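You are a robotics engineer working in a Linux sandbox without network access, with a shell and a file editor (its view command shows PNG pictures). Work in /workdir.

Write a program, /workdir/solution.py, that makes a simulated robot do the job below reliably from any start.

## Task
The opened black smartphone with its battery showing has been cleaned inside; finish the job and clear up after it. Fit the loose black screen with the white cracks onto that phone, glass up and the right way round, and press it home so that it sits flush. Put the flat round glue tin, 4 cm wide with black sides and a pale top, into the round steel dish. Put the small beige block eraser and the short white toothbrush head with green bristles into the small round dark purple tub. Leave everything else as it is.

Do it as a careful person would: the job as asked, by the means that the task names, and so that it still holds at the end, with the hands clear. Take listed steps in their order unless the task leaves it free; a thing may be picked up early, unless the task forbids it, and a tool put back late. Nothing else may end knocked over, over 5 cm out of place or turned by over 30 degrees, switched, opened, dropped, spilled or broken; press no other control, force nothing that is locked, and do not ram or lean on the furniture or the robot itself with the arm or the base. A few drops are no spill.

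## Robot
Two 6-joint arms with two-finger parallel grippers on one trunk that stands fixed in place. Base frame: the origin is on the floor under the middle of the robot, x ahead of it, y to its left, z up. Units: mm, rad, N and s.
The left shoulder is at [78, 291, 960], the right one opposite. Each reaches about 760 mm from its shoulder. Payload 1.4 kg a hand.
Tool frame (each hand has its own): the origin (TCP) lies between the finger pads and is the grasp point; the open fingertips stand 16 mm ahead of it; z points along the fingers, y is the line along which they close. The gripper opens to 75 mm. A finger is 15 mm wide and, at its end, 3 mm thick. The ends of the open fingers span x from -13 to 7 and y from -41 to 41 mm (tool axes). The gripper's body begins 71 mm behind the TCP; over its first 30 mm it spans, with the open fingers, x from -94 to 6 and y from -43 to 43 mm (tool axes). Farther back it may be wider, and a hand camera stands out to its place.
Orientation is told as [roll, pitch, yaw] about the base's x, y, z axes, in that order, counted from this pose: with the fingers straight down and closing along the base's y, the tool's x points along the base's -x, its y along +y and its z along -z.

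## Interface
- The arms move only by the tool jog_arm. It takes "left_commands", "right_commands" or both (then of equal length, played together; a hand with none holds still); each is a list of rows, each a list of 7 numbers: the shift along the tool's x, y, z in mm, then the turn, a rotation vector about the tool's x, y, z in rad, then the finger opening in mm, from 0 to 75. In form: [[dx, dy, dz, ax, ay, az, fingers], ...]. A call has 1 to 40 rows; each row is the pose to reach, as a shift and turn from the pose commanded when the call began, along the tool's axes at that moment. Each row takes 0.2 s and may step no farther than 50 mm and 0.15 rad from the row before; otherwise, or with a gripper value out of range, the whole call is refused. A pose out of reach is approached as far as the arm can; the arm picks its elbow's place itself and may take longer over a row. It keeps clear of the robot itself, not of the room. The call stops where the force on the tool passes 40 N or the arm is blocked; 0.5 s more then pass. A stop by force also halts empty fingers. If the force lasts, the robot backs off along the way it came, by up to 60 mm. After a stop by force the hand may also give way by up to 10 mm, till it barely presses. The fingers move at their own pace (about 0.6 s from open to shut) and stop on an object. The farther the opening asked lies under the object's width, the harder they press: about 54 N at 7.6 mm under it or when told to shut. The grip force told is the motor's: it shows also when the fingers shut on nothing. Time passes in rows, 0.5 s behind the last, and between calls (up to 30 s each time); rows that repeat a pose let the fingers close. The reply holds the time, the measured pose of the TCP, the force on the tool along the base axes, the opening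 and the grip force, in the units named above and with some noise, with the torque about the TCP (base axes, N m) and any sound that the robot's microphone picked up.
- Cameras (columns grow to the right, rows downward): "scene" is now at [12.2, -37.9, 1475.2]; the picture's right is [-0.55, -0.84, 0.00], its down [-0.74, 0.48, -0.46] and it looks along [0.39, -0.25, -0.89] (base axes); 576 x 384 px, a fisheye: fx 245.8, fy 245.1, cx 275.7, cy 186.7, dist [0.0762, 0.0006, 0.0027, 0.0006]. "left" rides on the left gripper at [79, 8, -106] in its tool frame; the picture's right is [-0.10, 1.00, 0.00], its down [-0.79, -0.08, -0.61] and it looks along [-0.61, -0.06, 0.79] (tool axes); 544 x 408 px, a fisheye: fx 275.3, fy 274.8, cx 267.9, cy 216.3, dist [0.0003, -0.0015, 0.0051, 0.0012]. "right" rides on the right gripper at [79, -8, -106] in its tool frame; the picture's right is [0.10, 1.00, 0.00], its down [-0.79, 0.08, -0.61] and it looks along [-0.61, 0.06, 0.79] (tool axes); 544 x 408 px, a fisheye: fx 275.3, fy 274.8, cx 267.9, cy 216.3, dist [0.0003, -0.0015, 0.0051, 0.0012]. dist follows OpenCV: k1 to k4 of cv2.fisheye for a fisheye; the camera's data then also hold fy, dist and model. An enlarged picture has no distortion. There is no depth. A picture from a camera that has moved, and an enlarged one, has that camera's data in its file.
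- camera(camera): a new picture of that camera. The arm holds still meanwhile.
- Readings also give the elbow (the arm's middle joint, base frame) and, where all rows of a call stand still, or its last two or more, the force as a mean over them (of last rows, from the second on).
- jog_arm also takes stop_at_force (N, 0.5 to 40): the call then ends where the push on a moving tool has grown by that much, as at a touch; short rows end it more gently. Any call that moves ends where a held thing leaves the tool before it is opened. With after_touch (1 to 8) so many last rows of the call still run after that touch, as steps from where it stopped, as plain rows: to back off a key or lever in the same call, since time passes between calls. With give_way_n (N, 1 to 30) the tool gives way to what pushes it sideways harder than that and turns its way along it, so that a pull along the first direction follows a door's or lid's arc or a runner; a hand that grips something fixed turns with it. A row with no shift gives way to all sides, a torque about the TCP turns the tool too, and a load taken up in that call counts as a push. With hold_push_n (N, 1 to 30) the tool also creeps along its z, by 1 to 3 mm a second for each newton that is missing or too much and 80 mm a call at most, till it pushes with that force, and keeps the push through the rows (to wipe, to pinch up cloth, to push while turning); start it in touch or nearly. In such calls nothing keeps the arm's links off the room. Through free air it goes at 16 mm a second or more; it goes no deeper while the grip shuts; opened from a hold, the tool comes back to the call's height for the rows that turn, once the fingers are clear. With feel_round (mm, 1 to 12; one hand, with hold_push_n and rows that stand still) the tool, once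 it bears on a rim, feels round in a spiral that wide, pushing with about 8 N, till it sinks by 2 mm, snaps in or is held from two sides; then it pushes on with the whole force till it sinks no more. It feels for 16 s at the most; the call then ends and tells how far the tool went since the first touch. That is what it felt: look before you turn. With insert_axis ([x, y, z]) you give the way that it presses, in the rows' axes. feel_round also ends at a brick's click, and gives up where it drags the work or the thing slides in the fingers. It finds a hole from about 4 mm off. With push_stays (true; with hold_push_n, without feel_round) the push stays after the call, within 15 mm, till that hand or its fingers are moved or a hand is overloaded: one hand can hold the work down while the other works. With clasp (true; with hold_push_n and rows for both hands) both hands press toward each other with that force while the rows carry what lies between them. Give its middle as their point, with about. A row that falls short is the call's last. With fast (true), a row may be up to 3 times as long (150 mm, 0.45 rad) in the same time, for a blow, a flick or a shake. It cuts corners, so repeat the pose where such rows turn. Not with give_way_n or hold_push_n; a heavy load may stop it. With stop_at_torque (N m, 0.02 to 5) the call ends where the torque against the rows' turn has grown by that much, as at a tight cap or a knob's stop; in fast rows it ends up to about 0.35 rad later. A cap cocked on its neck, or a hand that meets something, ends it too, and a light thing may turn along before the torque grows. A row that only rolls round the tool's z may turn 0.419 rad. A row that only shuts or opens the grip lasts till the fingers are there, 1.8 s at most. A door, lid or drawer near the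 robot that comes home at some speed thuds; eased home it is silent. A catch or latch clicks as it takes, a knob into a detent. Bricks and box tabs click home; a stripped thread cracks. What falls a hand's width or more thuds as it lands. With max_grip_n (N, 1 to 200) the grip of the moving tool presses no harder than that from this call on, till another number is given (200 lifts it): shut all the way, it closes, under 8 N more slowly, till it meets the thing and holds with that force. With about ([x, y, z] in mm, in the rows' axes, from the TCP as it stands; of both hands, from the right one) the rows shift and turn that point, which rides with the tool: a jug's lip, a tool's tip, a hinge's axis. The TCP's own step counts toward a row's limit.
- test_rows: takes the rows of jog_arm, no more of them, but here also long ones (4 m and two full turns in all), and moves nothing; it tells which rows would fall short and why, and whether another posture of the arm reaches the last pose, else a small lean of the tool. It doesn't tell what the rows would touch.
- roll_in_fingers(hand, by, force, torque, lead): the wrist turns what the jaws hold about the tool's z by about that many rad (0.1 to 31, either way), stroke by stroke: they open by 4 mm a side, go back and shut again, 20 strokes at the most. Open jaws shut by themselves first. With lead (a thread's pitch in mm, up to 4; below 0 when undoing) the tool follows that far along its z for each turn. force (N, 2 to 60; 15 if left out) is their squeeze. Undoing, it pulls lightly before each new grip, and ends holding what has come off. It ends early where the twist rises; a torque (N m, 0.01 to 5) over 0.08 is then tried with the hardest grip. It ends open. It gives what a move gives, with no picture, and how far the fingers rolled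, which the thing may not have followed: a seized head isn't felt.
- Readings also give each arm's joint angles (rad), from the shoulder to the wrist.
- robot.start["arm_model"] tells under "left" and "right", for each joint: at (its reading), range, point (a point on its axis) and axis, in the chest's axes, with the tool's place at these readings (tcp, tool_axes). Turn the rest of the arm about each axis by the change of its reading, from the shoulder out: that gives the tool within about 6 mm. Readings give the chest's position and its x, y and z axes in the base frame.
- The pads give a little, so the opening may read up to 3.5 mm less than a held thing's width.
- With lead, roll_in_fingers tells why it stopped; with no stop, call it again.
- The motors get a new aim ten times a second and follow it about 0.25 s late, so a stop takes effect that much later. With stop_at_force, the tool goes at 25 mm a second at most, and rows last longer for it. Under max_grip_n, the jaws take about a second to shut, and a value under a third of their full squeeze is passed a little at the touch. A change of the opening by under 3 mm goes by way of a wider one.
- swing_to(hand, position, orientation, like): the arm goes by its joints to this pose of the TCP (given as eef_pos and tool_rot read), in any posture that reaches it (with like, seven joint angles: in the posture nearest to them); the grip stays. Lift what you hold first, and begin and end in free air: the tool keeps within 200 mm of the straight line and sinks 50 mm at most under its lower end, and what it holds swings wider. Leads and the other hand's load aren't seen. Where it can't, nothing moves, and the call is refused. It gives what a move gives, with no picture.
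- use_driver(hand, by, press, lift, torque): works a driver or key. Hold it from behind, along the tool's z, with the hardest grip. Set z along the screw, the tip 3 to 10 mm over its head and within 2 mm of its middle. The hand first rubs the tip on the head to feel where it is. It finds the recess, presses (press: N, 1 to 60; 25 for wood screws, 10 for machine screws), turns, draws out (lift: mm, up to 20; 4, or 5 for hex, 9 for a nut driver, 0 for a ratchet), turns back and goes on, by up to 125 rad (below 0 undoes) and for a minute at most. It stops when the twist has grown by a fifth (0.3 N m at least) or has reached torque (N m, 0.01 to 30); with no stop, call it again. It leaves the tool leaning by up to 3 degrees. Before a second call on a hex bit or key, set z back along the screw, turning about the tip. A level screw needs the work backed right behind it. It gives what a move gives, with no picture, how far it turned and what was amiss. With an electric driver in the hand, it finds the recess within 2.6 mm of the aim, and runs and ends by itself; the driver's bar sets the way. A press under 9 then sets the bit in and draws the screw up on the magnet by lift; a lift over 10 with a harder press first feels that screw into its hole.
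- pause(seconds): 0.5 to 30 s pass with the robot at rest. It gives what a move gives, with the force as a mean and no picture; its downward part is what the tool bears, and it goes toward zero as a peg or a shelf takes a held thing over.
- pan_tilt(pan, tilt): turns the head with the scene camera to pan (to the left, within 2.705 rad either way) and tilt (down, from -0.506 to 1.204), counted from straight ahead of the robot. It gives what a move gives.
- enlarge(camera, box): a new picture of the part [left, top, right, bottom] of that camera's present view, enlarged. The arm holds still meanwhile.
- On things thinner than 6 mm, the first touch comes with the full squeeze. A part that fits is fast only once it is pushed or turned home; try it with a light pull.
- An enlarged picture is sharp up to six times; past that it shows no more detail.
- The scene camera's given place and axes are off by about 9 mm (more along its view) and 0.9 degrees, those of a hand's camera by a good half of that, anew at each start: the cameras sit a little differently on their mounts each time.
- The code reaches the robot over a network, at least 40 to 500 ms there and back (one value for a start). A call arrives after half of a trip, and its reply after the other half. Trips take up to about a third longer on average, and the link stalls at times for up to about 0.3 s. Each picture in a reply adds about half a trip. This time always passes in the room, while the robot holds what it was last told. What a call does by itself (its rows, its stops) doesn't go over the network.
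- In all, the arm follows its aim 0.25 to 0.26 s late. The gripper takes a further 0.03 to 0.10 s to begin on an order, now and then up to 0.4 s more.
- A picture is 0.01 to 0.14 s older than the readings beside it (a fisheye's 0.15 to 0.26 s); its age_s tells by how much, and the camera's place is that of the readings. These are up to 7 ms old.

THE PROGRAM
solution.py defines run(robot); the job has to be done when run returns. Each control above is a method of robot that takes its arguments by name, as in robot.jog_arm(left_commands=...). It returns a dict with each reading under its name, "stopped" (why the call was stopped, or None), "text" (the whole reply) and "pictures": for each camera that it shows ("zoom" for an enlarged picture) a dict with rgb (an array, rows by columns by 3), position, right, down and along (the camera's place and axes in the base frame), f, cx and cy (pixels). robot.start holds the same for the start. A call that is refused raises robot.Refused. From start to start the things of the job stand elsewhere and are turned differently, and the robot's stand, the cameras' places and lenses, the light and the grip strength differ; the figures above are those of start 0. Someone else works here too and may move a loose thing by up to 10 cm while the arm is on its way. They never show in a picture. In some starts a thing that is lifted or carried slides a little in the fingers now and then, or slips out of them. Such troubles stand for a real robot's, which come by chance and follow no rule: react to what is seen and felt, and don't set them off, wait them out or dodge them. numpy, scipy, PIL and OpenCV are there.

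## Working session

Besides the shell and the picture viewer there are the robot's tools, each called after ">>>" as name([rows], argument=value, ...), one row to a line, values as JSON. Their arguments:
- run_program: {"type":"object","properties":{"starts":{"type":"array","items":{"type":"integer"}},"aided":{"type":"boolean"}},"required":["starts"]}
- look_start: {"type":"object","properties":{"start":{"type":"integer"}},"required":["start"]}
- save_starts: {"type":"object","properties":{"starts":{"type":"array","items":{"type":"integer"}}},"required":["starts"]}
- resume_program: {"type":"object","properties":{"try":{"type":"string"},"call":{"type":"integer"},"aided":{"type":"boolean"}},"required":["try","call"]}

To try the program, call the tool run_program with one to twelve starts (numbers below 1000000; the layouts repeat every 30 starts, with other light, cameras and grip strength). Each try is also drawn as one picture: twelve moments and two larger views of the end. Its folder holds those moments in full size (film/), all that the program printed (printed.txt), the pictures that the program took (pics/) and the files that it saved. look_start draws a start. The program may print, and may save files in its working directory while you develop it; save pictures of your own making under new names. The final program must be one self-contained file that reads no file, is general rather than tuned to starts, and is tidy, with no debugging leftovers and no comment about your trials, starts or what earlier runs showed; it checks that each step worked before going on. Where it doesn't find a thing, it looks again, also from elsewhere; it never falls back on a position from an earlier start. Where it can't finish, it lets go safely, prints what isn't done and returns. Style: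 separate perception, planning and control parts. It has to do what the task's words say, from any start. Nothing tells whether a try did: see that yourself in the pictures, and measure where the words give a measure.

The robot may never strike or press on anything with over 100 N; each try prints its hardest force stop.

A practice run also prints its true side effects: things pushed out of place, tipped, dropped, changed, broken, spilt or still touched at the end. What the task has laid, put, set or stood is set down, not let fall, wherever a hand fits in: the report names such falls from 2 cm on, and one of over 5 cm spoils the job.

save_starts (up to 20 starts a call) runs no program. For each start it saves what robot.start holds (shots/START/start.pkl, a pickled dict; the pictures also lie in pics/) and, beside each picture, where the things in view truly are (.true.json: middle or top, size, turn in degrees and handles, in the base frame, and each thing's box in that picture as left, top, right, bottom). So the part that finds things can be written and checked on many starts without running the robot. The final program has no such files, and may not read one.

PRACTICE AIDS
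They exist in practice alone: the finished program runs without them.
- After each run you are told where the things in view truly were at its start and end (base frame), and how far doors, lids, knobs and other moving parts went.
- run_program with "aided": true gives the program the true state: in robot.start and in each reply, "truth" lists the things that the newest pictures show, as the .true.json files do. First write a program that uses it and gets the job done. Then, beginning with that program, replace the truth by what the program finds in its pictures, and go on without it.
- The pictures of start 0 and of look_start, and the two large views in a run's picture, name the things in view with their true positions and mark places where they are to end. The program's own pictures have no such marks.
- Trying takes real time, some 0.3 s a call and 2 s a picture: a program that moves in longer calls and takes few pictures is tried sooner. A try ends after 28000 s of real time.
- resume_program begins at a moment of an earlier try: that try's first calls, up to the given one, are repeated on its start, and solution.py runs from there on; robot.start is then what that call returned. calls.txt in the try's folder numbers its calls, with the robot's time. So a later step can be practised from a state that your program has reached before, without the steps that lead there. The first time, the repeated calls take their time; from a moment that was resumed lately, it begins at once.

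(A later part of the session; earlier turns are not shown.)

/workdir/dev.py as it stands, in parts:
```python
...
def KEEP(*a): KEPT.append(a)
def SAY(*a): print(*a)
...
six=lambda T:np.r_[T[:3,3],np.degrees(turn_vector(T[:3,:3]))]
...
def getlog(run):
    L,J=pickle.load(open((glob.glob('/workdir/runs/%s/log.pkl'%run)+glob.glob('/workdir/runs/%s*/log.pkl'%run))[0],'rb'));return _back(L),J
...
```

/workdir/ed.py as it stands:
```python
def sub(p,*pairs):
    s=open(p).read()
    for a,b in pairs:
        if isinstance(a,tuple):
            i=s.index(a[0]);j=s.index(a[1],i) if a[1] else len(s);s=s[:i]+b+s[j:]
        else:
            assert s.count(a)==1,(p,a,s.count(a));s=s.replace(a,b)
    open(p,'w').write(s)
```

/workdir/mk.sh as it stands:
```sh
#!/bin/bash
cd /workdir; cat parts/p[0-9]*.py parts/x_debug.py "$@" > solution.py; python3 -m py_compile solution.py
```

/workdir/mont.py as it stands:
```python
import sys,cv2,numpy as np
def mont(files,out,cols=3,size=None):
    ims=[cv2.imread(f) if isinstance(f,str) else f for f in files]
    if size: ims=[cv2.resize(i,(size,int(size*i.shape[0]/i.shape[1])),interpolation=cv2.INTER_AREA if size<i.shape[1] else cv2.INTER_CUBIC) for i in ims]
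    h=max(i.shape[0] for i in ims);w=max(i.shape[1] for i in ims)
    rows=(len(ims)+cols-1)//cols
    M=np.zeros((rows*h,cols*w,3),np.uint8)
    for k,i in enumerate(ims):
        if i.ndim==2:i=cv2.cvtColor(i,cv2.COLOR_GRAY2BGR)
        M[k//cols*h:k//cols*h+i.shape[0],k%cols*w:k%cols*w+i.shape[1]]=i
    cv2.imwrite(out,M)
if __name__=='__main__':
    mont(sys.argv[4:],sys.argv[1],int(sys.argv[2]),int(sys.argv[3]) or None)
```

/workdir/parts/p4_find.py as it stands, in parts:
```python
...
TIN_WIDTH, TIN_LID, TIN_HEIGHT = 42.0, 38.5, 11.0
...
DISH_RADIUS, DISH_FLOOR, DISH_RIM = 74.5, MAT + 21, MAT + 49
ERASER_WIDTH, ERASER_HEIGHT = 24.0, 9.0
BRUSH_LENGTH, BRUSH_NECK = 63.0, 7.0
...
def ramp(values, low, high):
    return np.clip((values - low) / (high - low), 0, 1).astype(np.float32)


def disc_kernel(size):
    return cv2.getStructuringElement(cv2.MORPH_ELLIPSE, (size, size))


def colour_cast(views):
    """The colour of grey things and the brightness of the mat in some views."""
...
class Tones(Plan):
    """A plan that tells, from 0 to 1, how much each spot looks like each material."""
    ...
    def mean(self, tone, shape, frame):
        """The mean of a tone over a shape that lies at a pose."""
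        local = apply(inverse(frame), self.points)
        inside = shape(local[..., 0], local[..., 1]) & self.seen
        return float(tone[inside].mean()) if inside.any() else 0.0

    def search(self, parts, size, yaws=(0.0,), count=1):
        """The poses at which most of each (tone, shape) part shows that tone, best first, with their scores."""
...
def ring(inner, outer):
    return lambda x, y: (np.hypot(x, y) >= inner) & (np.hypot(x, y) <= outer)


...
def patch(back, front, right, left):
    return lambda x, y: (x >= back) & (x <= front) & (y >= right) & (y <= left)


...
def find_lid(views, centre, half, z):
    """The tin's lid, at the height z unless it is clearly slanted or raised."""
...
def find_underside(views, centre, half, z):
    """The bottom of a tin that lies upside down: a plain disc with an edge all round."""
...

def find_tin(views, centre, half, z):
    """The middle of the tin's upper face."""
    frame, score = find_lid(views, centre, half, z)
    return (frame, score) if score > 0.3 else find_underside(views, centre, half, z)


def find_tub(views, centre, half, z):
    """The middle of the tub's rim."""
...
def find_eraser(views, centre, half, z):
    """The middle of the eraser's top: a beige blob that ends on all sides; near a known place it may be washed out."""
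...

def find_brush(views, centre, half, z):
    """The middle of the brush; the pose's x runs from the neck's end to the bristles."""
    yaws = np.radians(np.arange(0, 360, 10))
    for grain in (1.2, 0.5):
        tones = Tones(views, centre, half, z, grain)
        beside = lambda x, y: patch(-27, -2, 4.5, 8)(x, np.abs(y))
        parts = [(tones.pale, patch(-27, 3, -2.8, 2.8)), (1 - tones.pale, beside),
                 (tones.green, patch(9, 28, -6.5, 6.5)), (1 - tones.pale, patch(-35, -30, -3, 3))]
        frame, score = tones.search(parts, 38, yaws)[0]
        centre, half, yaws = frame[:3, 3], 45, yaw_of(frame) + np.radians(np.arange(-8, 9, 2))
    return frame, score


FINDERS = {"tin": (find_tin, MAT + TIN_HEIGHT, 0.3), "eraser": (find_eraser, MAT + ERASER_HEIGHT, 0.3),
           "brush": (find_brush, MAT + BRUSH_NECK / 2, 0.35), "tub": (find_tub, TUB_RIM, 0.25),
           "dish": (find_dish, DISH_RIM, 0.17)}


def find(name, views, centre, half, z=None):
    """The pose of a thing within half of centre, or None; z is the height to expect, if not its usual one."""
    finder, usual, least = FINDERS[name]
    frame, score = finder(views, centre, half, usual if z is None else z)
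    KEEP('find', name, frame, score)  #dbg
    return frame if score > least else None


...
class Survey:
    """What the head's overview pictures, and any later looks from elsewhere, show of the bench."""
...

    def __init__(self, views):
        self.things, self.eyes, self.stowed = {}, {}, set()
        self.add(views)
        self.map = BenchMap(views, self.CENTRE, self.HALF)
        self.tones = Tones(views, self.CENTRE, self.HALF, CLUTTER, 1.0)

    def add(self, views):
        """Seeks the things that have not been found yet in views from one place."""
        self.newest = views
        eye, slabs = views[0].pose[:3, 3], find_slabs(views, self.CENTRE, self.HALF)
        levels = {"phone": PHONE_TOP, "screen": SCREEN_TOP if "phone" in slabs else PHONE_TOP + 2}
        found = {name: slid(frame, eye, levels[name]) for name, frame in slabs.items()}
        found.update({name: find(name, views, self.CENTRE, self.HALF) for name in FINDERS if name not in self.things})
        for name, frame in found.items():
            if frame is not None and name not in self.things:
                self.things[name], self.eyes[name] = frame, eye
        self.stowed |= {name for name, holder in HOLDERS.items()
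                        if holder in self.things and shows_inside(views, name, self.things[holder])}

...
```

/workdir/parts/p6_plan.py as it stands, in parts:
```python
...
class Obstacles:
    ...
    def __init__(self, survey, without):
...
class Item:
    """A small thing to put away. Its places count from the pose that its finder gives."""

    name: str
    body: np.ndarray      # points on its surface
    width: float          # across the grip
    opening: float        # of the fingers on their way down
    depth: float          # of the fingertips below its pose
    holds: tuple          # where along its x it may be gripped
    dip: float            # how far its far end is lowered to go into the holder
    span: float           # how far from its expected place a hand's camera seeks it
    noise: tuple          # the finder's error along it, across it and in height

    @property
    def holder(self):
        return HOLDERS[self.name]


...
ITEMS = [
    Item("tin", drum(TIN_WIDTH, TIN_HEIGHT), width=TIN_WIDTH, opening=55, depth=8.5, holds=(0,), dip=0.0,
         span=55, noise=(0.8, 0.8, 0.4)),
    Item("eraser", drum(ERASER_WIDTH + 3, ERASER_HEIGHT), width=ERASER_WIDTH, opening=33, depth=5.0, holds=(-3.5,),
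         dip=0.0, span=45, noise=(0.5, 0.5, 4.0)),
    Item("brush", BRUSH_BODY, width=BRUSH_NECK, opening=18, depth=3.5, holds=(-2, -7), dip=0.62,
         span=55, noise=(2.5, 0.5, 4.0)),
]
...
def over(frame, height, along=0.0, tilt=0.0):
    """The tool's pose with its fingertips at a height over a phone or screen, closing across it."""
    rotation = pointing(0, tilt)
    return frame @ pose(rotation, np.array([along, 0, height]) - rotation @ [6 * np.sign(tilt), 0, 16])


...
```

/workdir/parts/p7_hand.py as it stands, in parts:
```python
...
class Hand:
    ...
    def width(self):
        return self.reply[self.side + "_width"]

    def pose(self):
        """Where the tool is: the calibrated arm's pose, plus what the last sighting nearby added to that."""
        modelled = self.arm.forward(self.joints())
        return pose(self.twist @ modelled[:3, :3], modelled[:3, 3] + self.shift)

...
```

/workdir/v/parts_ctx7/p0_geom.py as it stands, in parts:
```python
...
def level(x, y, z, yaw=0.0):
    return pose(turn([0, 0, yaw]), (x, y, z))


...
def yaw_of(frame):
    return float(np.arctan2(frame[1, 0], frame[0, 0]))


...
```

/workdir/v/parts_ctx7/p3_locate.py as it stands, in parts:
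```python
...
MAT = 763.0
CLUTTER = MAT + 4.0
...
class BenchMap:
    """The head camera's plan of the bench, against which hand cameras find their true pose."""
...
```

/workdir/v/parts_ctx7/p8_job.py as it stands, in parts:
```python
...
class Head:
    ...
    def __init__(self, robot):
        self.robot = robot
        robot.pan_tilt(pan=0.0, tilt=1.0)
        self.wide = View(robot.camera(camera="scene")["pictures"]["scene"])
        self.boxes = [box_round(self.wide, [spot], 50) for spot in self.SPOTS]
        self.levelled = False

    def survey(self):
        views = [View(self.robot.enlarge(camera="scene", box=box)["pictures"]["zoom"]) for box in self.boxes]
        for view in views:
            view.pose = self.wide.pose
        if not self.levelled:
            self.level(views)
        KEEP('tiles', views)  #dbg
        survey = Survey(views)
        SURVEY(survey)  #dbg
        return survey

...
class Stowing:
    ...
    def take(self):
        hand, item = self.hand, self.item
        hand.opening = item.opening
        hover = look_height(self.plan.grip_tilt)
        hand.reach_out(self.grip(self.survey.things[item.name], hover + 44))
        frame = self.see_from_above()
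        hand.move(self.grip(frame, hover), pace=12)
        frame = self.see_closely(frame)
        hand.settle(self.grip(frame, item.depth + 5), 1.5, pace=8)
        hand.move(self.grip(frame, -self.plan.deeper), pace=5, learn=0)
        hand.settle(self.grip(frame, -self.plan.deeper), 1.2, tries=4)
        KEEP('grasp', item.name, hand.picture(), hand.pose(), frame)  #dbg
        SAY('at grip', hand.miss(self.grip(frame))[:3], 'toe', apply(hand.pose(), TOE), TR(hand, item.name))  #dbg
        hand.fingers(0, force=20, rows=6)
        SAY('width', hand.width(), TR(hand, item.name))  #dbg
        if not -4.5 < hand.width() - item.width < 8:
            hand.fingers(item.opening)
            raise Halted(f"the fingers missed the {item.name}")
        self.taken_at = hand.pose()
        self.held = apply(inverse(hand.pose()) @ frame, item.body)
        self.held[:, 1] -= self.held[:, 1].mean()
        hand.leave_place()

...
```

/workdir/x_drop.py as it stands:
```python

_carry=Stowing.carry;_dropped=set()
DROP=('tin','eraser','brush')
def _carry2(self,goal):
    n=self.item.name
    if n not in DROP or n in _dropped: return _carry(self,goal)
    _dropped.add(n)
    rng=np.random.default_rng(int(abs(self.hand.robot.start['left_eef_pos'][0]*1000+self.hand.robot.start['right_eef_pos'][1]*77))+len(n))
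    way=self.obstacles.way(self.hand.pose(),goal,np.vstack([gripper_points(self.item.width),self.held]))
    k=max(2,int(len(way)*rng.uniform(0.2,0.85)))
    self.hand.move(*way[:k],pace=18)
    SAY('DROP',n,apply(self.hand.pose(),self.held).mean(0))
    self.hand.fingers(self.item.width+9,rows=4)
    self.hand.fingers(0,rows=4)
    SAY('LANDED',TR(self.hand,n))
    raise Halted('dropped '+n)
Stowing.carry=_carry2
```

```bash
cd /workdir && cat > a.py <<'EOF'
from dev import *
def fb(views, centre, half, z, w):
    yaws = np.radians(np.arange(0, 360, 10))
    for grain in (1.2, 0.5):
        tones = Tones(views, centre, half, z, grain)
        beside = lambda x, y: patch(-27, -2, 4.5, 8)(x, np.abs(y))
        head=np.maximum(tones.green,w*tones.pale)
        parts = [(tones.pale, patch(-27, 3, -2.8, 2.8)), (1 - tones.pale, beside),
                 (head, patch(9, 28, -6.5, 6.5)), (1 - tones.pale, patch(-35, -30, -3, 3))]
        r=tones.search(parts, 38, yaws,3 if grain>1 else 1)
        if grain>1: first=r
        frame, score = r[0]
        centre, half, yaws = frame[:3, 3], 45, yaw_of(frame) + np.radians(np.arange(-8, 9, 2))
    return frame, score, first
L,J=getlog('032_start14')
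T=[e[1] for e in L if e[0]=='tiles']
print(len(T))
v=T[-1]
for w in (0,0.6):
    f,s,first=fb(v,Survey.CENTRE,Survey.HALF,MAT+3.5,w)
    print(w,six(f),s,[(six(a)[[0,1,5]],round(b,2)) for a,b in first])
t=Tones(v,(440,117),50,MAT+3.5,0.25)
im=np.hstack([np.clip(t.rgb,0,255).astype(np.uint8)[...,::-1]]+[cv2.cvtColor((255*x).astype(np.uint8),cv2.COLOR_GRAY2BGR) for x in (t.pale,t.green)])
cv2.imwrite('v/m.png',im)
EOF
python3 a.py; tail -15 runs/032_start14*/say.txt; ls runs | tail -30
```

```text
8
0 [ 628.9   43.4  766.5   -0.    -0.  -168. ] 0.18460658192634583 [(array([ 628.4,   44.4, -170. ]), 0.18), (array([461.6, 123.6, -40. ]), 0.17), (array([ 537.2, -169.2,   40. ]), 0.17)]
0.6 [648.8  15.1 766.5   0.    0.  -60. ] 0.4112832844257355 [(array([648.8,  15.6, -60. ]), 0.42), (array([644.,  48.,  80.]), 0.39), (array([390.8, 324. ,  40. ]), 0.36)]
  scores slab screen 0.81/1.00 tin 0.87 eraser 0.62 brush 0.18 tub 0.64 dish 0.43 tin 0.82 in_eraser 1.37 in_brush 0.00
locate 81 [ 0.   3.  -1.   0.3 -0.  -0.1]
  cal left [0.1 0.2 0.1 1.7 1.2 0.1] [20.4  3.  -1.8] left [ 0.6 -0.2  1.5]
SURVEY screen [473 -39 772  87] tin [677  36 774   0] eraser [400  83 772   0] tub [404  90 797   0] dish [670  40 812   0]
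  scores slab screen 0.83/0.99 brush 0.34 tin 0.00 in_eraser 1.35 in_brush 0.00
locate 87 [1.1 0.4 0.  0.1 0.4 0. ]
  cal left [0.1 0.1 0.1 2.  1.3 0.1] [22.2  1.7 -1.2] left [1.2 0.8 1. ]
SURVEY screen [473 -39 772  87] tin [677  36 774   0] eraser [400  83 772   0] tub [404  90 797   0] dish [670  40 812   0]
  scores brush 0.22 tin 0.02 in_eraser 1.37 in_brush 0.00
locate 72 [-4.4 -2.8 -1.5 -0.6 -0.1  0. ]
  cal left [ 0.  -0.1  0.2  2.3  1.1  0. ] [23.8  1.5 -2.8] left [-0.9 -2.5  0.8]
SURVEY screen [473 -39 772  87] tin [677  36 774   0] eraser [400  83 772   0] tub [404  90 797   0] dish [670  40 812   0] brush [601  61 766 -60]
  scores slab screen 0.86/1.00 brush 0.40 tin 0.15 in_eraser 1.29 in_brush 0.00
PLAN brush None
PLAN brush None
029_start39
029_start40
029_start41
029_start42
029_start43
029_start44
029_start45
029_start46
029_start47
029_start48
029_start49
030_start0
030_start13
030_start2
030_start25
030_start4
030_start5
030_start7
030_start8
031_start0
032_start0
032_start10
032_start13
032_start14
032_start21
032_start5
033_start0
034_start13
035_start0
036_start13
```

View /workdir/v/m.png

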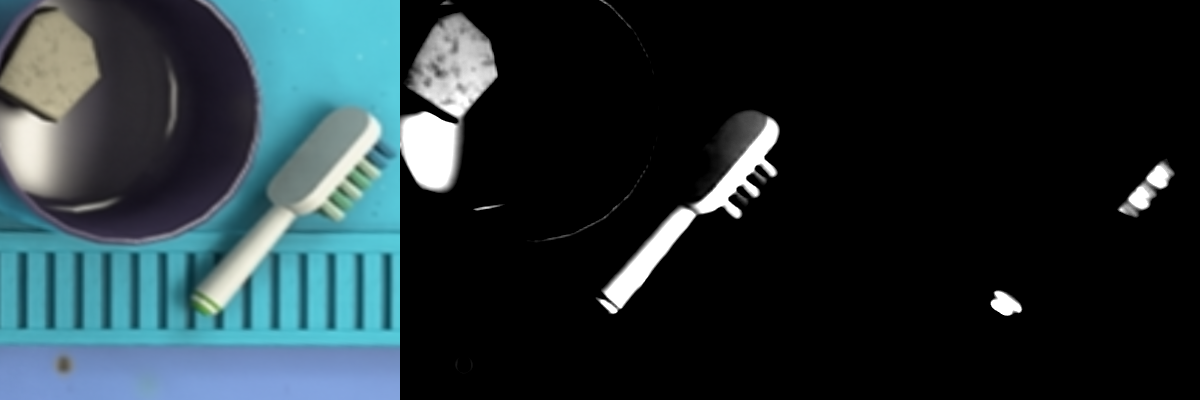

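```bash
cd /workdir && cat > a.py <<'EOF'
from dev import *
def fb(views, centre, half, z):
    yaws = np.radians(np.arange(0, 360, 10))
    for grain in (1.0, 0.5):
        tones = Tones(views, centre, half, z, grain)
        beside = lambda x, y: patch(-27, -2, 4.5, 8)(x, np.abs(y))
        ringed=cv2.dilate(tones.green,disc_kernel(int(2/grain)*2+1))
        parts = [(tones.pale, patch(-25, 3, -2.8, 2.8)), (tones.bench, beside),
                 (np.maximum(1-tones.bench,tones.green), patch(9, 28, -4, 4)), (ringed, patch(-32, -28, -3, 3))]
        r=tones.search(parts, 38, yaws,3 if grain>.9 else 1)
        if grain>.9: first=r
        frame, score = r[0]
        centre, half, yaws = frame[:3, 3], 45, yaw_of(frame) + np.radians(np.arange(-8, 9, 2))
    return frame, score, first
for run in ['032_start14','029_start39','029_start41','029_start44','029_start47','029_start49']:
    L,J=getlog(run)
    T=[e[1] for e in L if e[0]=='tiles']
    for v in (T[0],T[-1]):
        f,s,first=fb(v,Survey.CENTRE,Survey.HALF,MAT+3.5)
        f0,s0=find_brush(v,Survey.CENTRE,Survey.HALF,MAT+3.5)
        print(run,six(f)[[0,1,5]],round(s,2),'|',six(f0)[[0,1,5]],round(s0,2),[(six(a)[[0,1,5]].round(),round(b,2)) for a,b in first])
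EOF
python3 a.py
```

```text
032_start14 [535.  100.5 -42. ] 0.95 | [534.8 100.8 -42. ] 0.8 [(array([536., 100., -40.]), 0.93), (array([ 522., -179., -150.]), 0.6), (array([ 538., -168., -140.]), 0.42)]
032_start14 [460.  121.5 -50. ] 0.91 | [ 628.9   43.4 -168. ] 0.18 [(array([460., 121., -50.]), 0.88), (array([ 522., -179., -150.]), 0.59), (array([ 538., -168., -140.]), 0.42)]
029_start39 [466.5  97.5 -42. ] 0.96 | [465.9  97.9 -42. ] 0.89 [(array([467.,  98., -40.]), 0.94), (array([ 453., -182., -150.]), 0.57), (array([567.,  49.,  80.]), 0.42)]
029_start39 [ 452.5 -182.  -150. ] 0.59 | [333.2 102.7 -48. ] 0.55 [(array([ 453., -182., -150.]), 0.57), (array([567.,  49.,  80.]), 0.41), (array([ 469., -171., -140.]), 0.41)]
029_start41 [535.5  99.5 -40. ] 0.96 | [534.8  99.6 -42. ] 0.86 [(array([536.,  99., -40.]), 0.95), (array([ 524., -181., -150.]), 0.6), (array([ 541., -169., -140.]), 0.43)]
029_start41 [ 524. -181. -150.] 0.61 | [407.4 100.3 -34. ] 0.57 [(array([ 524., -181., -150.]), 0.59), (array([ 541., -169., -140.]), 0.42), (array([644.,  53.,  70.]), 0.35)]
029_start44 [522.5  94.5 -40. ] 0.95 | [521.6  94.8 -42. ] 0.87 [(array([523.,  94., -40.]), 0.93), (array([ 510., -185., -150.]), 0.6), (array([ 527., -174., -140.]), 0.44)]
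029_start44 [ 510.  -185.5 -150. ] 0.61 | [379.5  87.6 -56. ] 0.52 [(array([ 510., -185., -150.]), 0.59), (array([ 527., -174., -140.]), 0.43), (array([626.,  47.,  80.]), 0.39)]
029_start47 [512.  54. -42.] 0.94 | [511.3  54.7 -44. ] 0.83 [(array([513.,  54., -40.]), 0.93), (array([ 498., -225., -150.]), 0.59), (array([ 514., -214., -140.]), 0.45)]
029_start47 [ 496.5 -226.  -148. ] 0.59 | [385.5  66.  -56. ] 0.53 [(array([ 498., -225., -150.]), 0.58), (array([ 514., -214., -140.]), 0.43), (array([638., -62., -40.]), 0.34)]
029_start49 [526.5  87.5 -40. ] 0.96 | [525.4  88.1 -42. ] 0.88 [(array([527.,  87., -40.]), 0.95), (array([ 515., -192., -150.]), 0.57), (array([ 532., -181., -140.]), 0.46)]
029_start49 [ 514.5 -192.5 -148. ] 0.61 | [403.3  94.8 -40. ] 0.61 [(array([ 516., -192., -150.]), 0.56), (array([ 532., -181., -140.]), 0.45), (array([631.,  41.,  80.]), 0.36)]
```

```bash
cd /workdir && cat > a.py <<'EOF'
from dev import *
def fe(views, centre, half, z):
    tones = Tones(views, centre, half, z, 0.8)
    lit = tones.beige*ramp(tones.value / (cv2.dilate(cv2.GaussianBlur(tones.value*(tones.beige>0.5), (0, 0), 1.0), np.ones((15, 15))) + 0.01), 0.6, 0.8)
    parts = [(lit, patch(-8, 8, -3.5, 0)), (lit, patch(-8, 8, 0, 3.5)), (1 - lit, patch(-10, 10, 5.5, 9)), (1 - lit, patch(-10, 10, -9, -5.5)),
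             (1-lit, patch(15, 20, -4, 4)), (1-lit, patch(-20, -15, -4, 4))]
    return tones.search(parts, 22, np.radians(np.arange(0, 180, 10)),3),tones,lit
ims=[]
for run,i,c in [('030_start7',5,(452,12)),('032_start5',-1,(402,76))]:
    L,J=getlog(run)
    T=[e[1] for e in L if e[0]=='tiles']
    r,_,_=fe(T[i],Survey.CENTRE,Survey.HALF,MAT+24)
    print(run,[(six(a)[[0,1,5]].round(),round(b,2)) for a,b in r], find_eraser(T[i],Survey.CENTRE,Survey.HALF,MAT+9)[1])
    r,t,lit=fe(T[i],r[0][0][:3,3],40,MAT+24)
    ims.append(np.vstack([np.clip(t.rgb,0,255).astype(np.uint8)[...,::-1]]+[cv2.cvtColor((255*x).astype(np.uint8),cv2.COLOR_GRAY2BGR) for x in (lit,)]))
    if run=='030_start7':
        for e in L:
            if e[0] in('sight','close') and e[1]=='eraser':
                r,t,lit=fe([e[2]],c,45,MAT+24)
                print('  hand',e[0],[(six(a)[[0,1,5]].round(),round(b,2)) for a,b in r], find_eraser([e[2]],c,45,MAT+9)[1])
                if r[0][1]>0.05:
                    r,t,lit=fe([e[2]],r[0][0][:3,3],40,MAT+24)
                    ims.append(np.vstack([np.clip(t.rgb,0,255).astype(np.uint8)[...,::-1]]+[cv2.cvtColor((255*x).astype(np.uint8),cv2.COLOR_GRAY2BGR) for x in (lit,)]))
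cv2.imwrite('v/m.png',cv2.resize(np.hstack(ims),None,fx=2.5,fy=2.5,interpolation=cv2.INTER_CUBIC))
for run in ['029_start39','029_start41','029_start44','029_start47','029_start49']:
    L,J=getlog(run)
    T=[e[1] for e in L if e[0]=='tiles']
    for v in (T[0],T[-1]):
        r,_,_=fe(v,Survey.CENTRE,Survey.HALF,MAT+24)
        print(run,[(six(a)[[0,1,5]].round(),round(b,2)) for a,b in r])
EOF
python3 a.py
```

```text
030_start7 [(array([450.,   8.,  10.]), 0.96), (array([ 622., -153.,  100.]), 0.72), (array([ 589., -139.,  100.]), 0.52)] 0.11176589876413345
  hand sight [(array([467.,  53.,  60.]), 0.02), (array([465.,  45.,  50.]), 0.02), (array([461.,  30., 100.]), 0.02)] 0.012370862066745758
  hand close [(array([482.,  53.,  60.]), 0.02), (array([479.,  45.,  50.]), 0.02), (array([461., -13., 100.]), 0.02)] 0.0130418436601758
  hand sight [(array([452.,   7.,   0.]), 0.88), (array([461.,   5., 150.]), 0.21), (array([443.,   5.,  30.]), 0.2)] 0.24014988541603088
  hand sight [(array([452.,   7.,   0.]), 0.79), (array([443.,   6.,  20.]), 0.21), (array([461.,   5., 150.]), 0.19)] 0.17148426175117493
  hand sight [(array([453.,   7., 170.]), 0.5), (array([444.,   6.,  20.]), 0.15), (array([461.,   3., 140.]), 0.08)] 0.02096451073884964
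  hand sight [(array([452.,   7.,   0.]), 0.86), (array([461.,   5., 150.]), 0.24), (array([443.,   5.,  30.]), 0.2)] 0.34860238432884216
  hand close [(array([448.,   4., 100.]), 0.39), (array([457.,   5., 170.]), 0.32), (array([452.,  -4., 140.]), 0.17)] 0.7660204768180847
032_start5 [(array([399.,  74.,  60.]), 0.99), (array([561., -33., 170.]), 0.87), (array([597.,  52., 120.]), 0.58)] 0.06446832418441772
029_start39 [(array([544.,  13., 110.]), 0.67), (array([391.,  92., 100.]), 0.63), (array([392., 101.,  60.]), 0.55)]
029_start39 [(array([544.,  13., 110.]), 0.66), (array([548.,   5., 130.]), 0.42), (array([315.,  96.,  60.]), 0.42)]
029_start41 [(array([ 653., -113.,  110.]), 0.7), (array([619., -99., 100.]), 0.5), (array([ 431., -330.,  140.]), 0.43)]
029_start41 [(array([ 653., -113.,  110.]), 0.69), (array([619., -99., 100.]), 0.46), (array([394.,  85., 130.]), 0.46)]
029_start44 [(array([600.,  10., 110.]), 0.52), (array([ 604., -105.,  100.]), 0.44), (array([583., -83.,  80.]), 0.44)]
029_start44 [(array([600.,  10., 110.]), 0.47), (array([ 604., -104.,  100.]), 0.45), (array([584., -83.,  80.]), 0.37)]
029_start47 [(array([ 624., -159.,  100.]), 0.56), (array([588., -31., 110.]), 0.48), (array([ 591., -144.,  100.]), 0.42)]
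029_start47 [(array([384.,  64., 150.]), 0.61), (array([ 624., -159.,  100.]), 0.48), (array([588., -31., 110.]), 0.46)]
029_start49 [(array([ 609., -112.,  100.]), 0.49), (array([605.,   3., 110.]), 0.49), (array([588., -89.,  80.]), 0.45)]
029_start49 [(array([ 609., -110.,  100.]), 0.5), (array([605.,   3., 110.]), 0.49), (array([390.,  80., 120.]), 0.4)]
```

View /workdir/v/m.png

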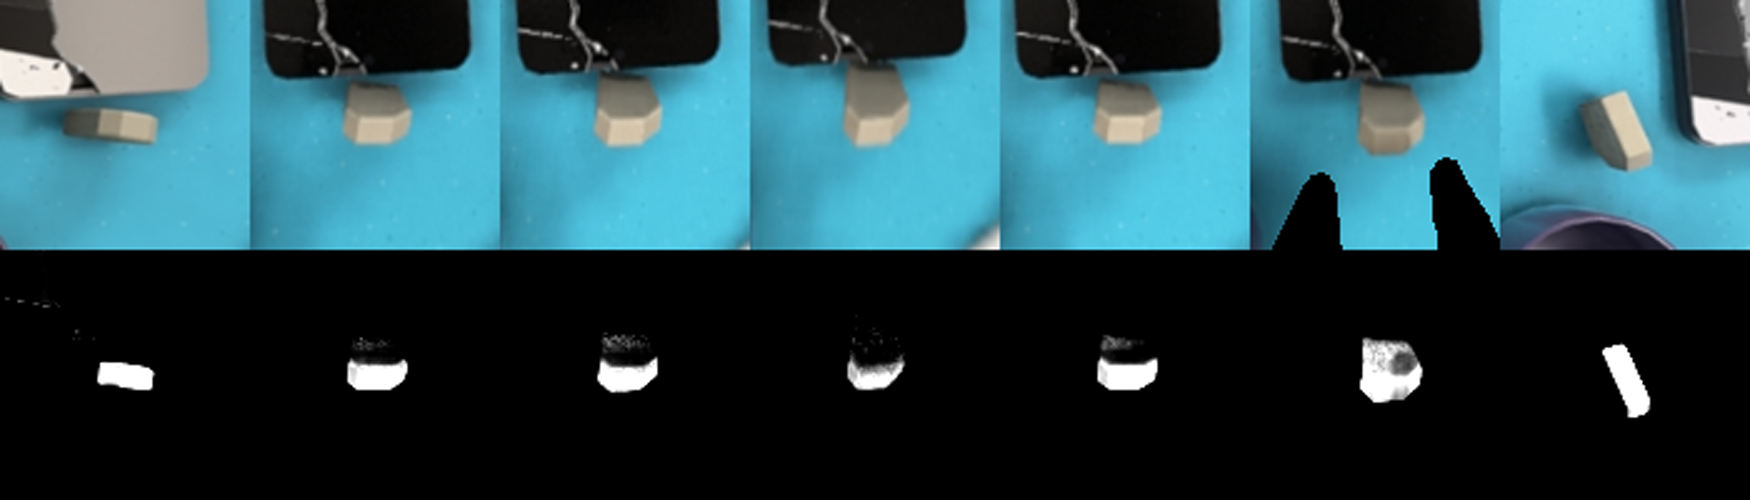

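```bash
cd /workdir && cat > b.py <<'EOF'
from dev import *
ims=[]
for run,i,c in [('030_start7',5,(450,8)),('030_start7',5,(622,-153)),('032_start5',-1,(399,74)),('032_start5',-1,(561,-33)),('032_start5',-1,(597,52)),('029_start39',0,(544,13)),('029_start41',0,(653,-113)),('029_start39',0,(391,92))]:
    L,J=getlog(run)
    T=[e[1] for e in L if e[0]=='tiles']
    t=Tones(T[i],c,30,MAT+24,0.3)
    print(run,c,t.mean(t.value,ring(0,3),pose(None,(*c,0))),t.mean(t.busy,ring(0,3),pose(None,(*c,0))),t.rgb[100,100]/colour_cast(T[i]))
    ims.append(np.vstack([np.clip(t.rgb,0,255).astype(np.uint8)[...,::-1]]+[cv2.cvtColor((255*x).astype(np.uint8),cv2.COLOR_GRAY2BGR) for x in (t.beige,)]))
cv2.imwrite('v/m.png',np.hstack(ims))
EOF
python3 b.py
```

```text
030_start7 (450, 8) 1.000382900238037 0.5018441081047058 [1.104 1.073 0.979]
030_start7 (622, -153) 1.3117613792419434 0.037484996020793915 [1.361 1.338 1.238]
032_start5 (399, 74) 1.075892686843872 0.3465462327003479 [1.162 1.108 0.962]
032_start5 (561, -33) 1.209486722946167 0.37151074409484863 [1.278 1.229 1.147]
032_start5 (597, 52) 0.5372543334960938 0.31050220131874084 [0.624 0.614 0.416]
029_start39 (544, 13) 0.5725293755531311 0.15155038237571716 [0.642 0.628 0.44 ]
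029_start41 (653, -113) 1.4098618030548096 0.04214879497885704 [1.465 1.431 1.341]
029_start39 (391, 92) 1.4680386781692505 0.020738188177347183 [1.548 1.505 1.352]
```

View /workdir/v/m.png

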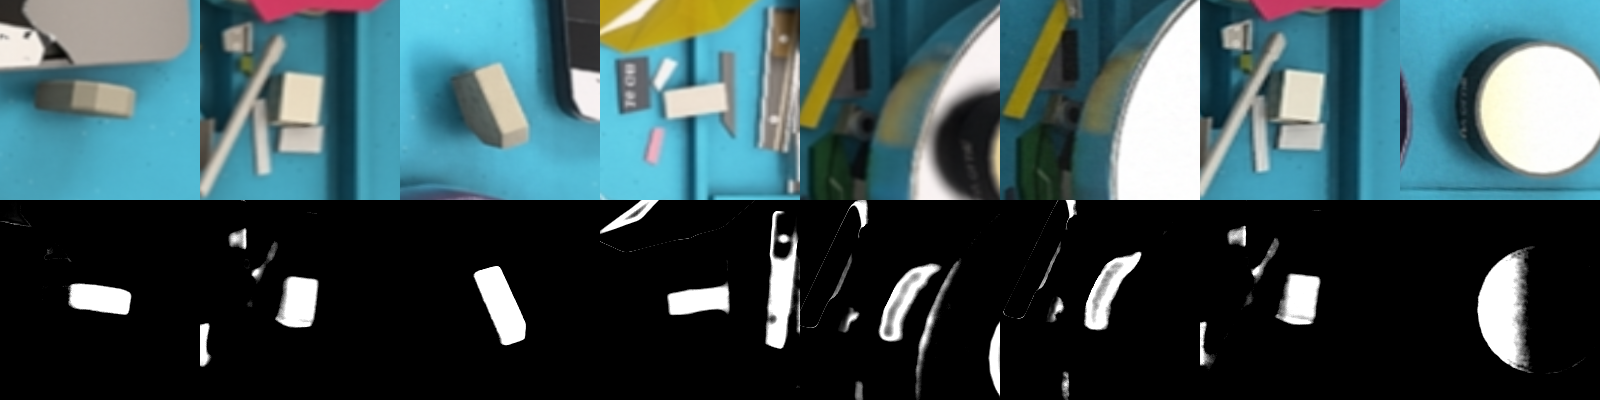

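```bash
cd /workdir && cp -r parts v/parts_ctx8 && cat > e.py <<'EOF'
from ed import sub
sub('parts/p4_find.py',
('''def find_tin(views, centre, half, z):
    """The middle of the tin's upper face."""
    frame, score = find_lid(views, centre, half, z)
    return (frame, score) if score > 0.3 else find_underside(views, centre, half, z)


''',''),
('''def find_brush(views, centre, half, z):
    """The middle of the brush; the pose's x runs from the neck's end to the bristles."""
    yaws = np.radians(np.arange(0, 360, 10))
    for grain in (1.2, 0.5):
        tones = Tones(views, centre, half, z, grain)
        beside = lambda x, y: patch(-27, -2, 4.5, 8)(x, np.abs(y))
        parts = [(tones.pale, patch(-27, 3, -2.8, 2.8)), (1 - tones.pale, beside),
                 (tones.green, patch(9, 28, -6.5, 6.5)), (1 - tones.pale, patch(-35, -30, -3, 3))]
        frame, score = tones.search(parts, 38, yaws)[0]
        centre, half, yaws = frame[:3, 3], 45, yaw_of(frame) + np.radians(np.arange(-8, 9, 2))
    return frame, score
''','''def find_eraser_on_edge(views, centre, half, z):
    """An eraser that stands on its edge, whose lit top is a beige bar; the pose lies at the usual height z."""
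    tones = Tones(views, centre, half, MAT + ERASER_WIDTH, 0.8)
    brightest = cv2.dilate(cv2.GaussianBlur(tones.value * (tones.beige > 0.5), (0, 0), 1.0), np.ones((15, 15)))
    lit = tones.beige * ramp(tones.value / (brightest + 0.01), 0.6, 0.8)
    ends = lambda x, y: patch(15, 20, -4, 4)(np.abs(x), y)
    parts = [(lit, patch(-8, 8, -3.5, 0)), (lit, patch(-8, 8, 0, 3.5)), (1 - lit, patch(-10, 10, 5.5, 9)),
             (1 - lit, patch(-10, 10, -9, -5.5)), (1 - lit, ends), (tones.bench, ring(15, 22))]
    frame, score = tones.search(parts, 24, np.radians(np.arange(0, 180, 10)))[0]
    return level(*frame[:2, 3], z), score


def brush_search(views, centre, half, z, parts_in):
    """The middle of the brush, by the parts that parts_in(tones) lists; x runs from the neck's end to the bristles."""
    yaws = np.radians(np.arange(0, 360, 10))
    for grain in (1.2, 0.5):
        tones = Tones(views, centre, half, z, grain)
        frame, score = tones.search(parts_in(tones), 38, yaws)[0]
        centre, half, yaws = frame[:3, 3], 45, yaw_of(frame) + np.radians(np.arange(-8, 9, 2))
    return frame, score


def beside_neck(x, y):
    return patch(-27, -2, 4.5, 8)(x, np.abs(y))


def find_brush(views, centre, half, z):
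    """A brush with its bristles up."""
    return brush_search(views, centre, half, z, lambda tones: [
        (tones.pale, patch(-27, 3, -2.8, 2.8)), (1 - tones.pale, beside_neck),
        (tones.green, patch(9, 28, -6.5, 6.5)), (1 - tones.pale, patch(-35, -30, -3, 3))])


def find_brush_by_neck(views, centre, half, z):
    """A brush that has rolled over, by its neck and the green ring at that end."""
    return brush_search(views, centre, half, z, lambda tones: [
        (tones.pale, patch(-25, 3, -2.8, 2.8)), (tones.bench, beside_neck),
        (np.maximum(1 - tones.bench, tones.green), patch(9, 28, -4, 4)),
        (cv2.dilate(tones.green, disc_kernel(2 * round(2 / tones.grain) + 1)), patch(-32, -28, -3, 3))])
'''),
('''FINDERS = {"tin": (find_tin, MAT + TIN_HEIGHT, 0.3),''','''# For each thing: its finder, its usual height and the least score; and the same for a thing that has fallen over.
FINDERS = {"tin": (find_lid, MAT + TIN_HEIGHT, 0.3),'''),
('''           "dish": (find_dish, DISH_RIM, 0.17)}
''','''           "dish": (find_dish, DISH_RIM, 0.17)}
FALLEN_FINDERS = {"tin": (find_underside, 0.4), "eraser": (find_eraser_on_edge, 0.6), "brush": (find_brush_by_neck, 0.75)}
'''),
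('''    frame, score = finder(views, centre, half, usual if z is None else z)
    KEEP('find', name, frame, score)  #dbg
''','''    z = usual if z is None else z
    frame, score = finder(views, centre, half, z)
    KEEP('find', name, frame, score)  #dbg
    if score < least + 0.15 and name in FALLEN_FINDERS:
        finder, sure = FALLEN_FINDERS[name]
        fallen, fallen_score = finder(views, centre, half, z)
        KEEP('find', 'fallen_' + name, fallen, fallen_score)  #dbg
        if fallen_score > sure:
            return fallen
'''))
EOF
python3 e.py && cat > a.py <<'EOF'
from dev import *
from multiprocessing import Pool
cv2.setNumThreads(1)
def one(run):
    try: L,J=getlog(run)
    except Exception as e: return ''
    T=[e[1] for e in L if e[0]=='tiles']
    out=[]
    if not T: return ''
    for k,v in ((0,T[0]),(-1,T[-1])):
        s=''
        for n,f in (('er',find_eraser_on_edge),('br',find_brush_by_neck)):
            fr,sc=f(v,Survey.CENTRE,Survey.HALF,MAT+(9 if n=='er' else 3.5))
            s+=' %s %.2f %s'%(n,sc,fr[:2,3].round().astype(int))
        out.append(s)
    return run+' |'.join(out)
import os
runs=sorted(r for r in os.listdir('runs') if r[:3] in('028','029','030','032'))
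with Pool(os.cpu_count()) as p:
    for l in p.imap(one,runs): print(l)
EOF
nproc; time python3 a.py
```

```text
2
028_start30 er 0.36 [350 272] br 0.95 [490  85] | er 0.41 [350 272] br 0.64 [ 473 -194]
028_start31 er 0.30 [594 -97] br 0.95 [517 102] | er 0.30 [594 -97] br 0.64 [ 498 -178]
028_start32 er 0.28 [531 -92] br 0.95 [470  85] | er 0.31 [531 -91] br 0.61 [ 455 -195]
028_start33 er 0.38 [377 297] br 0.95 [522 113] | er 0.38 [378 297] br 0.61 [ 510 -167]
028_start34 er 0.51 [ 638 -172] br 0.94 [525  42] | er 0.30 [ 605 -157] br 0.61 [ 509 -238]
028_start35 er 0.28 [ 526 -115] br 0.88 [523 140] | er 0.31 [583 -37] br 0.60 [ 511 -140]
028_start36 er 0.27 [574 -90] br 0.96 [517  87] | er 0.31 [574 -88] br 0.61 [ 500 -192]
028_start37 er 0.51 [ 640 -171] br 0.97 [526  42] | er 0.32 [ 640 -171] br 0.61 [ 511 -239]
029_start38 er 0.54 [ 609 -113] br 0.96 [492 100] | er 0.51 [ 609 -114] br 0.61 [ 478 -180]
029_start39 er 0.37 [391  92] br 0.96 [466  97] | er 0.29 [325 284] br 0.59 [ 452 -182]
029_start40 er 0.39 [ 630 -171] br 0.95 [513  38] | er 0.32 [367 224] br 0.59 [ 503 -242]
029_start41 er 0.53 [ 653 -113] br 0.96 [535 100] | er 0.52 [ 653 -113] br 0.62 [ 524 -181]
029_start42 er 0.51 [ 644 -109] br 0.94 [529 104] | er 0.48 [ 644 -109] br 0.60 [ 516 -176]
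029_start43 er 0.67 [386 234] br 0.98 [533  48] | er 0.63 [386 234] br 0.62 [ 522 -232]
029_start44 er 0.32 [ 638 -117] br 0.96 [522  95] | er 0.28 [583 -81] br 0.61 [ 510 -185]
029_start45 er 0.68 [382 319] br 0.94 [528 136] | er 0.71 [382 319] br 0.59 [ 515 -145]
029_start46 er 0.59 [377 225] br 0.96 [518  36] | er 0.51 [377 225] br 0.60 [ 500 -244]
029_start47 er 0.42 [ 623 -157] br 0.95 [512  54] | er 0.37 [ 623 -156] br 0.59 [ 497 -226]
029_start48 er 0.43 [372 291] br 0.96 [512 104] | er 0.44 [371 291] br 0.62 [ 495 -176]
029_start49 er 0.29 [ 609 -110] br 0.96 [526  88] | er 0.30 [ 609 -110] br 0.61 [ 515 -192]
030_start0 er 0.27 [594 -96] br 0.91 [514 103] | er 0.33 [573 -24] br 0.60 [ 500 -177]
030_start13 er 0.55 [ 646 -146] br 0.97 [528  64] | er 0.55 [ 646 -145] br 0.60 [ 519 -216]
030_start2 er 0.53 [342 283] br 0.97 [484  96] | er 0.50 [342 283] br 0.61 [ 466 -185]
030_start25 er 0.55 [590 -64] br 0.95 [474 150] | er 0.56 [590 -64] br 0.60 [ 461 -130]
030_start4 er 0.53 [ 644 -184] br 0.97 [529  26] | er 0.41 [383 212] br 0.62 [ 518 -254]
030_start5 er 0.33 [ 521 -113] br 0.95 [520 141] | er 0.34 [ 521 -113] br 0.62 [ 503 -138]
030_start7 er 0.54 [ 622 -152] br 0.94 [510  58] | er 0.54 [ 622 -152] br 0.60 [ 494 -221]
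030_start8 er 0.69 [323 280] br 0.96 [462  91] | er 0.69 [323 280] br 0.64 [ 445 -188]
032_start0 er 0.26 [594 -96] br 0.89 [514 103] | er 0.33 [573 -24] br 0.61 [ 499 -177]
032_start10 er 0.51 [ 614 -161] br 0.96 [500  49] | er 0.40 [ 614 -161] br 0.59 [ 487 -231]
032_start13 er 0.56 [ 646 -146] br 0.97 [528  64] | er 0.56 [ 646 -146] br 0.59 [ 519 -216]
032_start14 er 0.31 [616 -98] br 0.94 [535 101] | er 0.32 [616 -98] br 0.91 [460 122]
032_start21 er 0.44 [397  90] br 0.92 [473  93] | er 0.33 [534 -33] br 0.58 [ 459 -187]
032_start5 er 0.34 [ 520 -113] br 0.95 [519 141] | er 0.95 [399  74] br 0.63 [ 502 -138]
real	2m18.235s
user	4m25.688s
sys	0m6.175s
```

```bash
cd /workdir && cat > e.py <<'EOF'
from ed import sub
sub('parts/p4_find.py',
('''def find(name, views, centre, half, z=None):
    """The pose of a thing within half of centre, or None; z is the height to expect, if not its usual one."""
''','''def find(name, views, centre, half, z=None, may_have_fallen=lambda frame: True):
    """The pose of a thing within half of centre, or None; z is the height to expect, if not its usual one."""
'''),
('''        if fallen_score > sure:
''','''        if fallen_score > sure and may_have_fallen(fallen):
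'''),
('(find_eraser_on_edge, 0.6)','(find_eraser_on_edge, 0.5)'),
('''    def __init__(self, views):
        self.things, self.eyes, self.stowed = {}, {}, set()
        self.add(views)
        self.map = BenchMap(views, self.CENTRE, self.HALF)
        self.tones = Tones(views, self.CENTRE, self.HALF, CLUTTER, 1.0)
''','''    def __init__(self, views, first=None):
        self.map = BenchMap(views, self.CENTRE, self.HALF)
        self.tones = Tones(views, self.CENTRE, self.HALF, CLUTTER, 1.0)
        self.changes = np.abs(self.tones.rgb - (first or self).tones.rgb).max(axis=2) > 40
        self.things, self.eyes, self.stowed = {}, {}, set()
        self.add(views)

    def has_changed(self, frame):
        """Whether the bench looks different at a pose than it did in the first survey."""
        SAY('changed', round(self.tones.mean(self.changes, ring(0, 12), frame), 2))  #dbg
        return self.tones.mean(self.changes, ring(0, 12), frame) > 0.2
'''),
('''        found.update({name: find(name, views, self.CENTRE, self.HALF) for name in FINDERS if name not in self.things})
''','''        found.update({name: find(name, views, self.CENTRE, self.HALF, may_have_fallen=self.has_changed)
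                      for name in FINDERS if name not in self.things})
'''))
sub('parts/p8_job.py',
('''        self.levelled = False

''','''        self.first = None

'''),
('''        if not self.levelled:
''','''        if self.first is None:
'''),
('''        survey = Survey(views)
''','''        survey = Survey(views, self.first)
        self.first = self.first or survey
'''),
('''            view.pose = self.wide.pose
        self.levelled = True
''','''            view.pose = self.wide.pose
'''),
('''        if not -4.5 < hand.width() - item.width < 8:
''','''        if not item.least - 4.5 < hand.width() < item.width + 8:
'''))
sub('parts/p6_plan.py',
('''    width: float          # across the grip
''','''    width: float          # across the grip
    least: float          # across the narrowest grip that holds it
'''),
('width=TIN_WIDTH, opening=55, depth=8.5, holds=(0,), dip=0.0,\n         span=55','width=TIN_WIDTH, least=TIN_WIDTH, opening=55, depth=8.5,\n         holds=(0,), dip=0.0, span=55'),
('width=ERASER_WIDTH, opening=33, depth=5.0, holds=(-3.5,),\n         dip=0.0,','width=ERASER_WIDTH, least=ERASER_HEIGHT, opening=33, depth=5.0,\n         holds=(-3.5,), dip=0.0,'),
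('width=BRUSH_NECK, opening=18, depth=3.5, holds=(-2, -7), dip=0.62,\n         span=55','width=BRUSH_NECK, least=BRUSH_NECK, opening=18, depth=3.5,\n         holds=(-2, -7), dip=0.62, span=55'))
EOF
python3 e.py && grep -h -A1 "^at grip" runs/0{28,29,30,32}*/say.txt | grep ^width | awk '{print int($2)}' | sort -n | uniq -c | tr '\n' ';'; cat > a.py <<'EOF'
from dev import *
SURVEY=lambda s:None
for run,i,cs in [('030_start7',5,[(450,8),(622,-152)]),('032_start5',-1,[(399,74),(520,-113)]),('032_start14',-1,[(460,122)]),('029_start45',-1,[(382,319),(515,-145)]),('029_start43',-1,[(386,234)]),('030_start8',-1,[(323,280),(445,-188)])]:
    L,J=getlog(run)
    T=[e[1] for e in L if e[0]=='tiles']
    s0=Survey(T[0]);s=Survey(T[i],s0)
    print(run,{n:F[:3,3].round().tolist() for n,F in s.things.items() if n in('eraser','brush')},s.changes.mean())
    for c in cs: s.has_changed(pose(None,(*c,MAT)))
EOF
python3 a.py
```

```text
      3 0;      1 2;      1 4;     24 5;      9 8;     12 9;      2 12;      2 20;      4 21;      2 22;      5 23;      8 24;     22 25;      4 26;      2 27;      1 39;     38 40;      8 41;changed 0.75
030_start7 {'eraser': [450.0, 8.0, 772.0], 'brush': [506.0, 62.0, 766.0]} 0.08323636363636364
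changed 0.76
changed 0.0
changed 0.86
032_start5 {'eraser': [399.0, 74.0, 772.0], 'brush': [384.0, 147.0, 766.0]} 0.09397575757575757
changed 0.88
changed 0.0
changed 0.62
032_start14 {'eraser': [400.0, 83.0, 772.0], 'brush': [460.0, 122.0, 766.0]} 0.08344545454545454
changed 0.62
changed 0.0
029_start45 {'brush': [402.0, 145.0, 766.0]} 0.08756060606060606
changed 0.0
changed 0.0
changed 0.0
029_start43 {'brush': [405.0, 60.0, 766.0]} 0.08774242424242425
changed 0.0
changed 0.0
030_start8 {'brush': [325.0, 94.0, 766.0]} 0.08286060606060607
changed 0.0
changed 0.0
```

```bash
cd /workdir && ./mk.sh x_drop.py && cat brief.sh
```

```text
#!/bin/bash
# brief.sh run-number: condensed trace
for r in /workdir/runs/$1_start*; do echo "== ${r##*/}"; grep -E '^(calib|HALTED|!!|closing|width|pressed|lowered|close: )' $r/say.txt | grep -v 'held thing left.*\[' | sed -E 's/ (phone|tin|eraser|brush|tub|dish|screen)=.*//; s/\[ +/[/g; s/ +/ /g; s/(calib [0-9.]+).*/\1/; s/(lowered \[[^]]*\]).*/\1/; s/(pressed [0-9]).*/\1/; s/!! [0-9.]+ None//' | cut -c1-70 | tr '\n' '|'; echo; done
```

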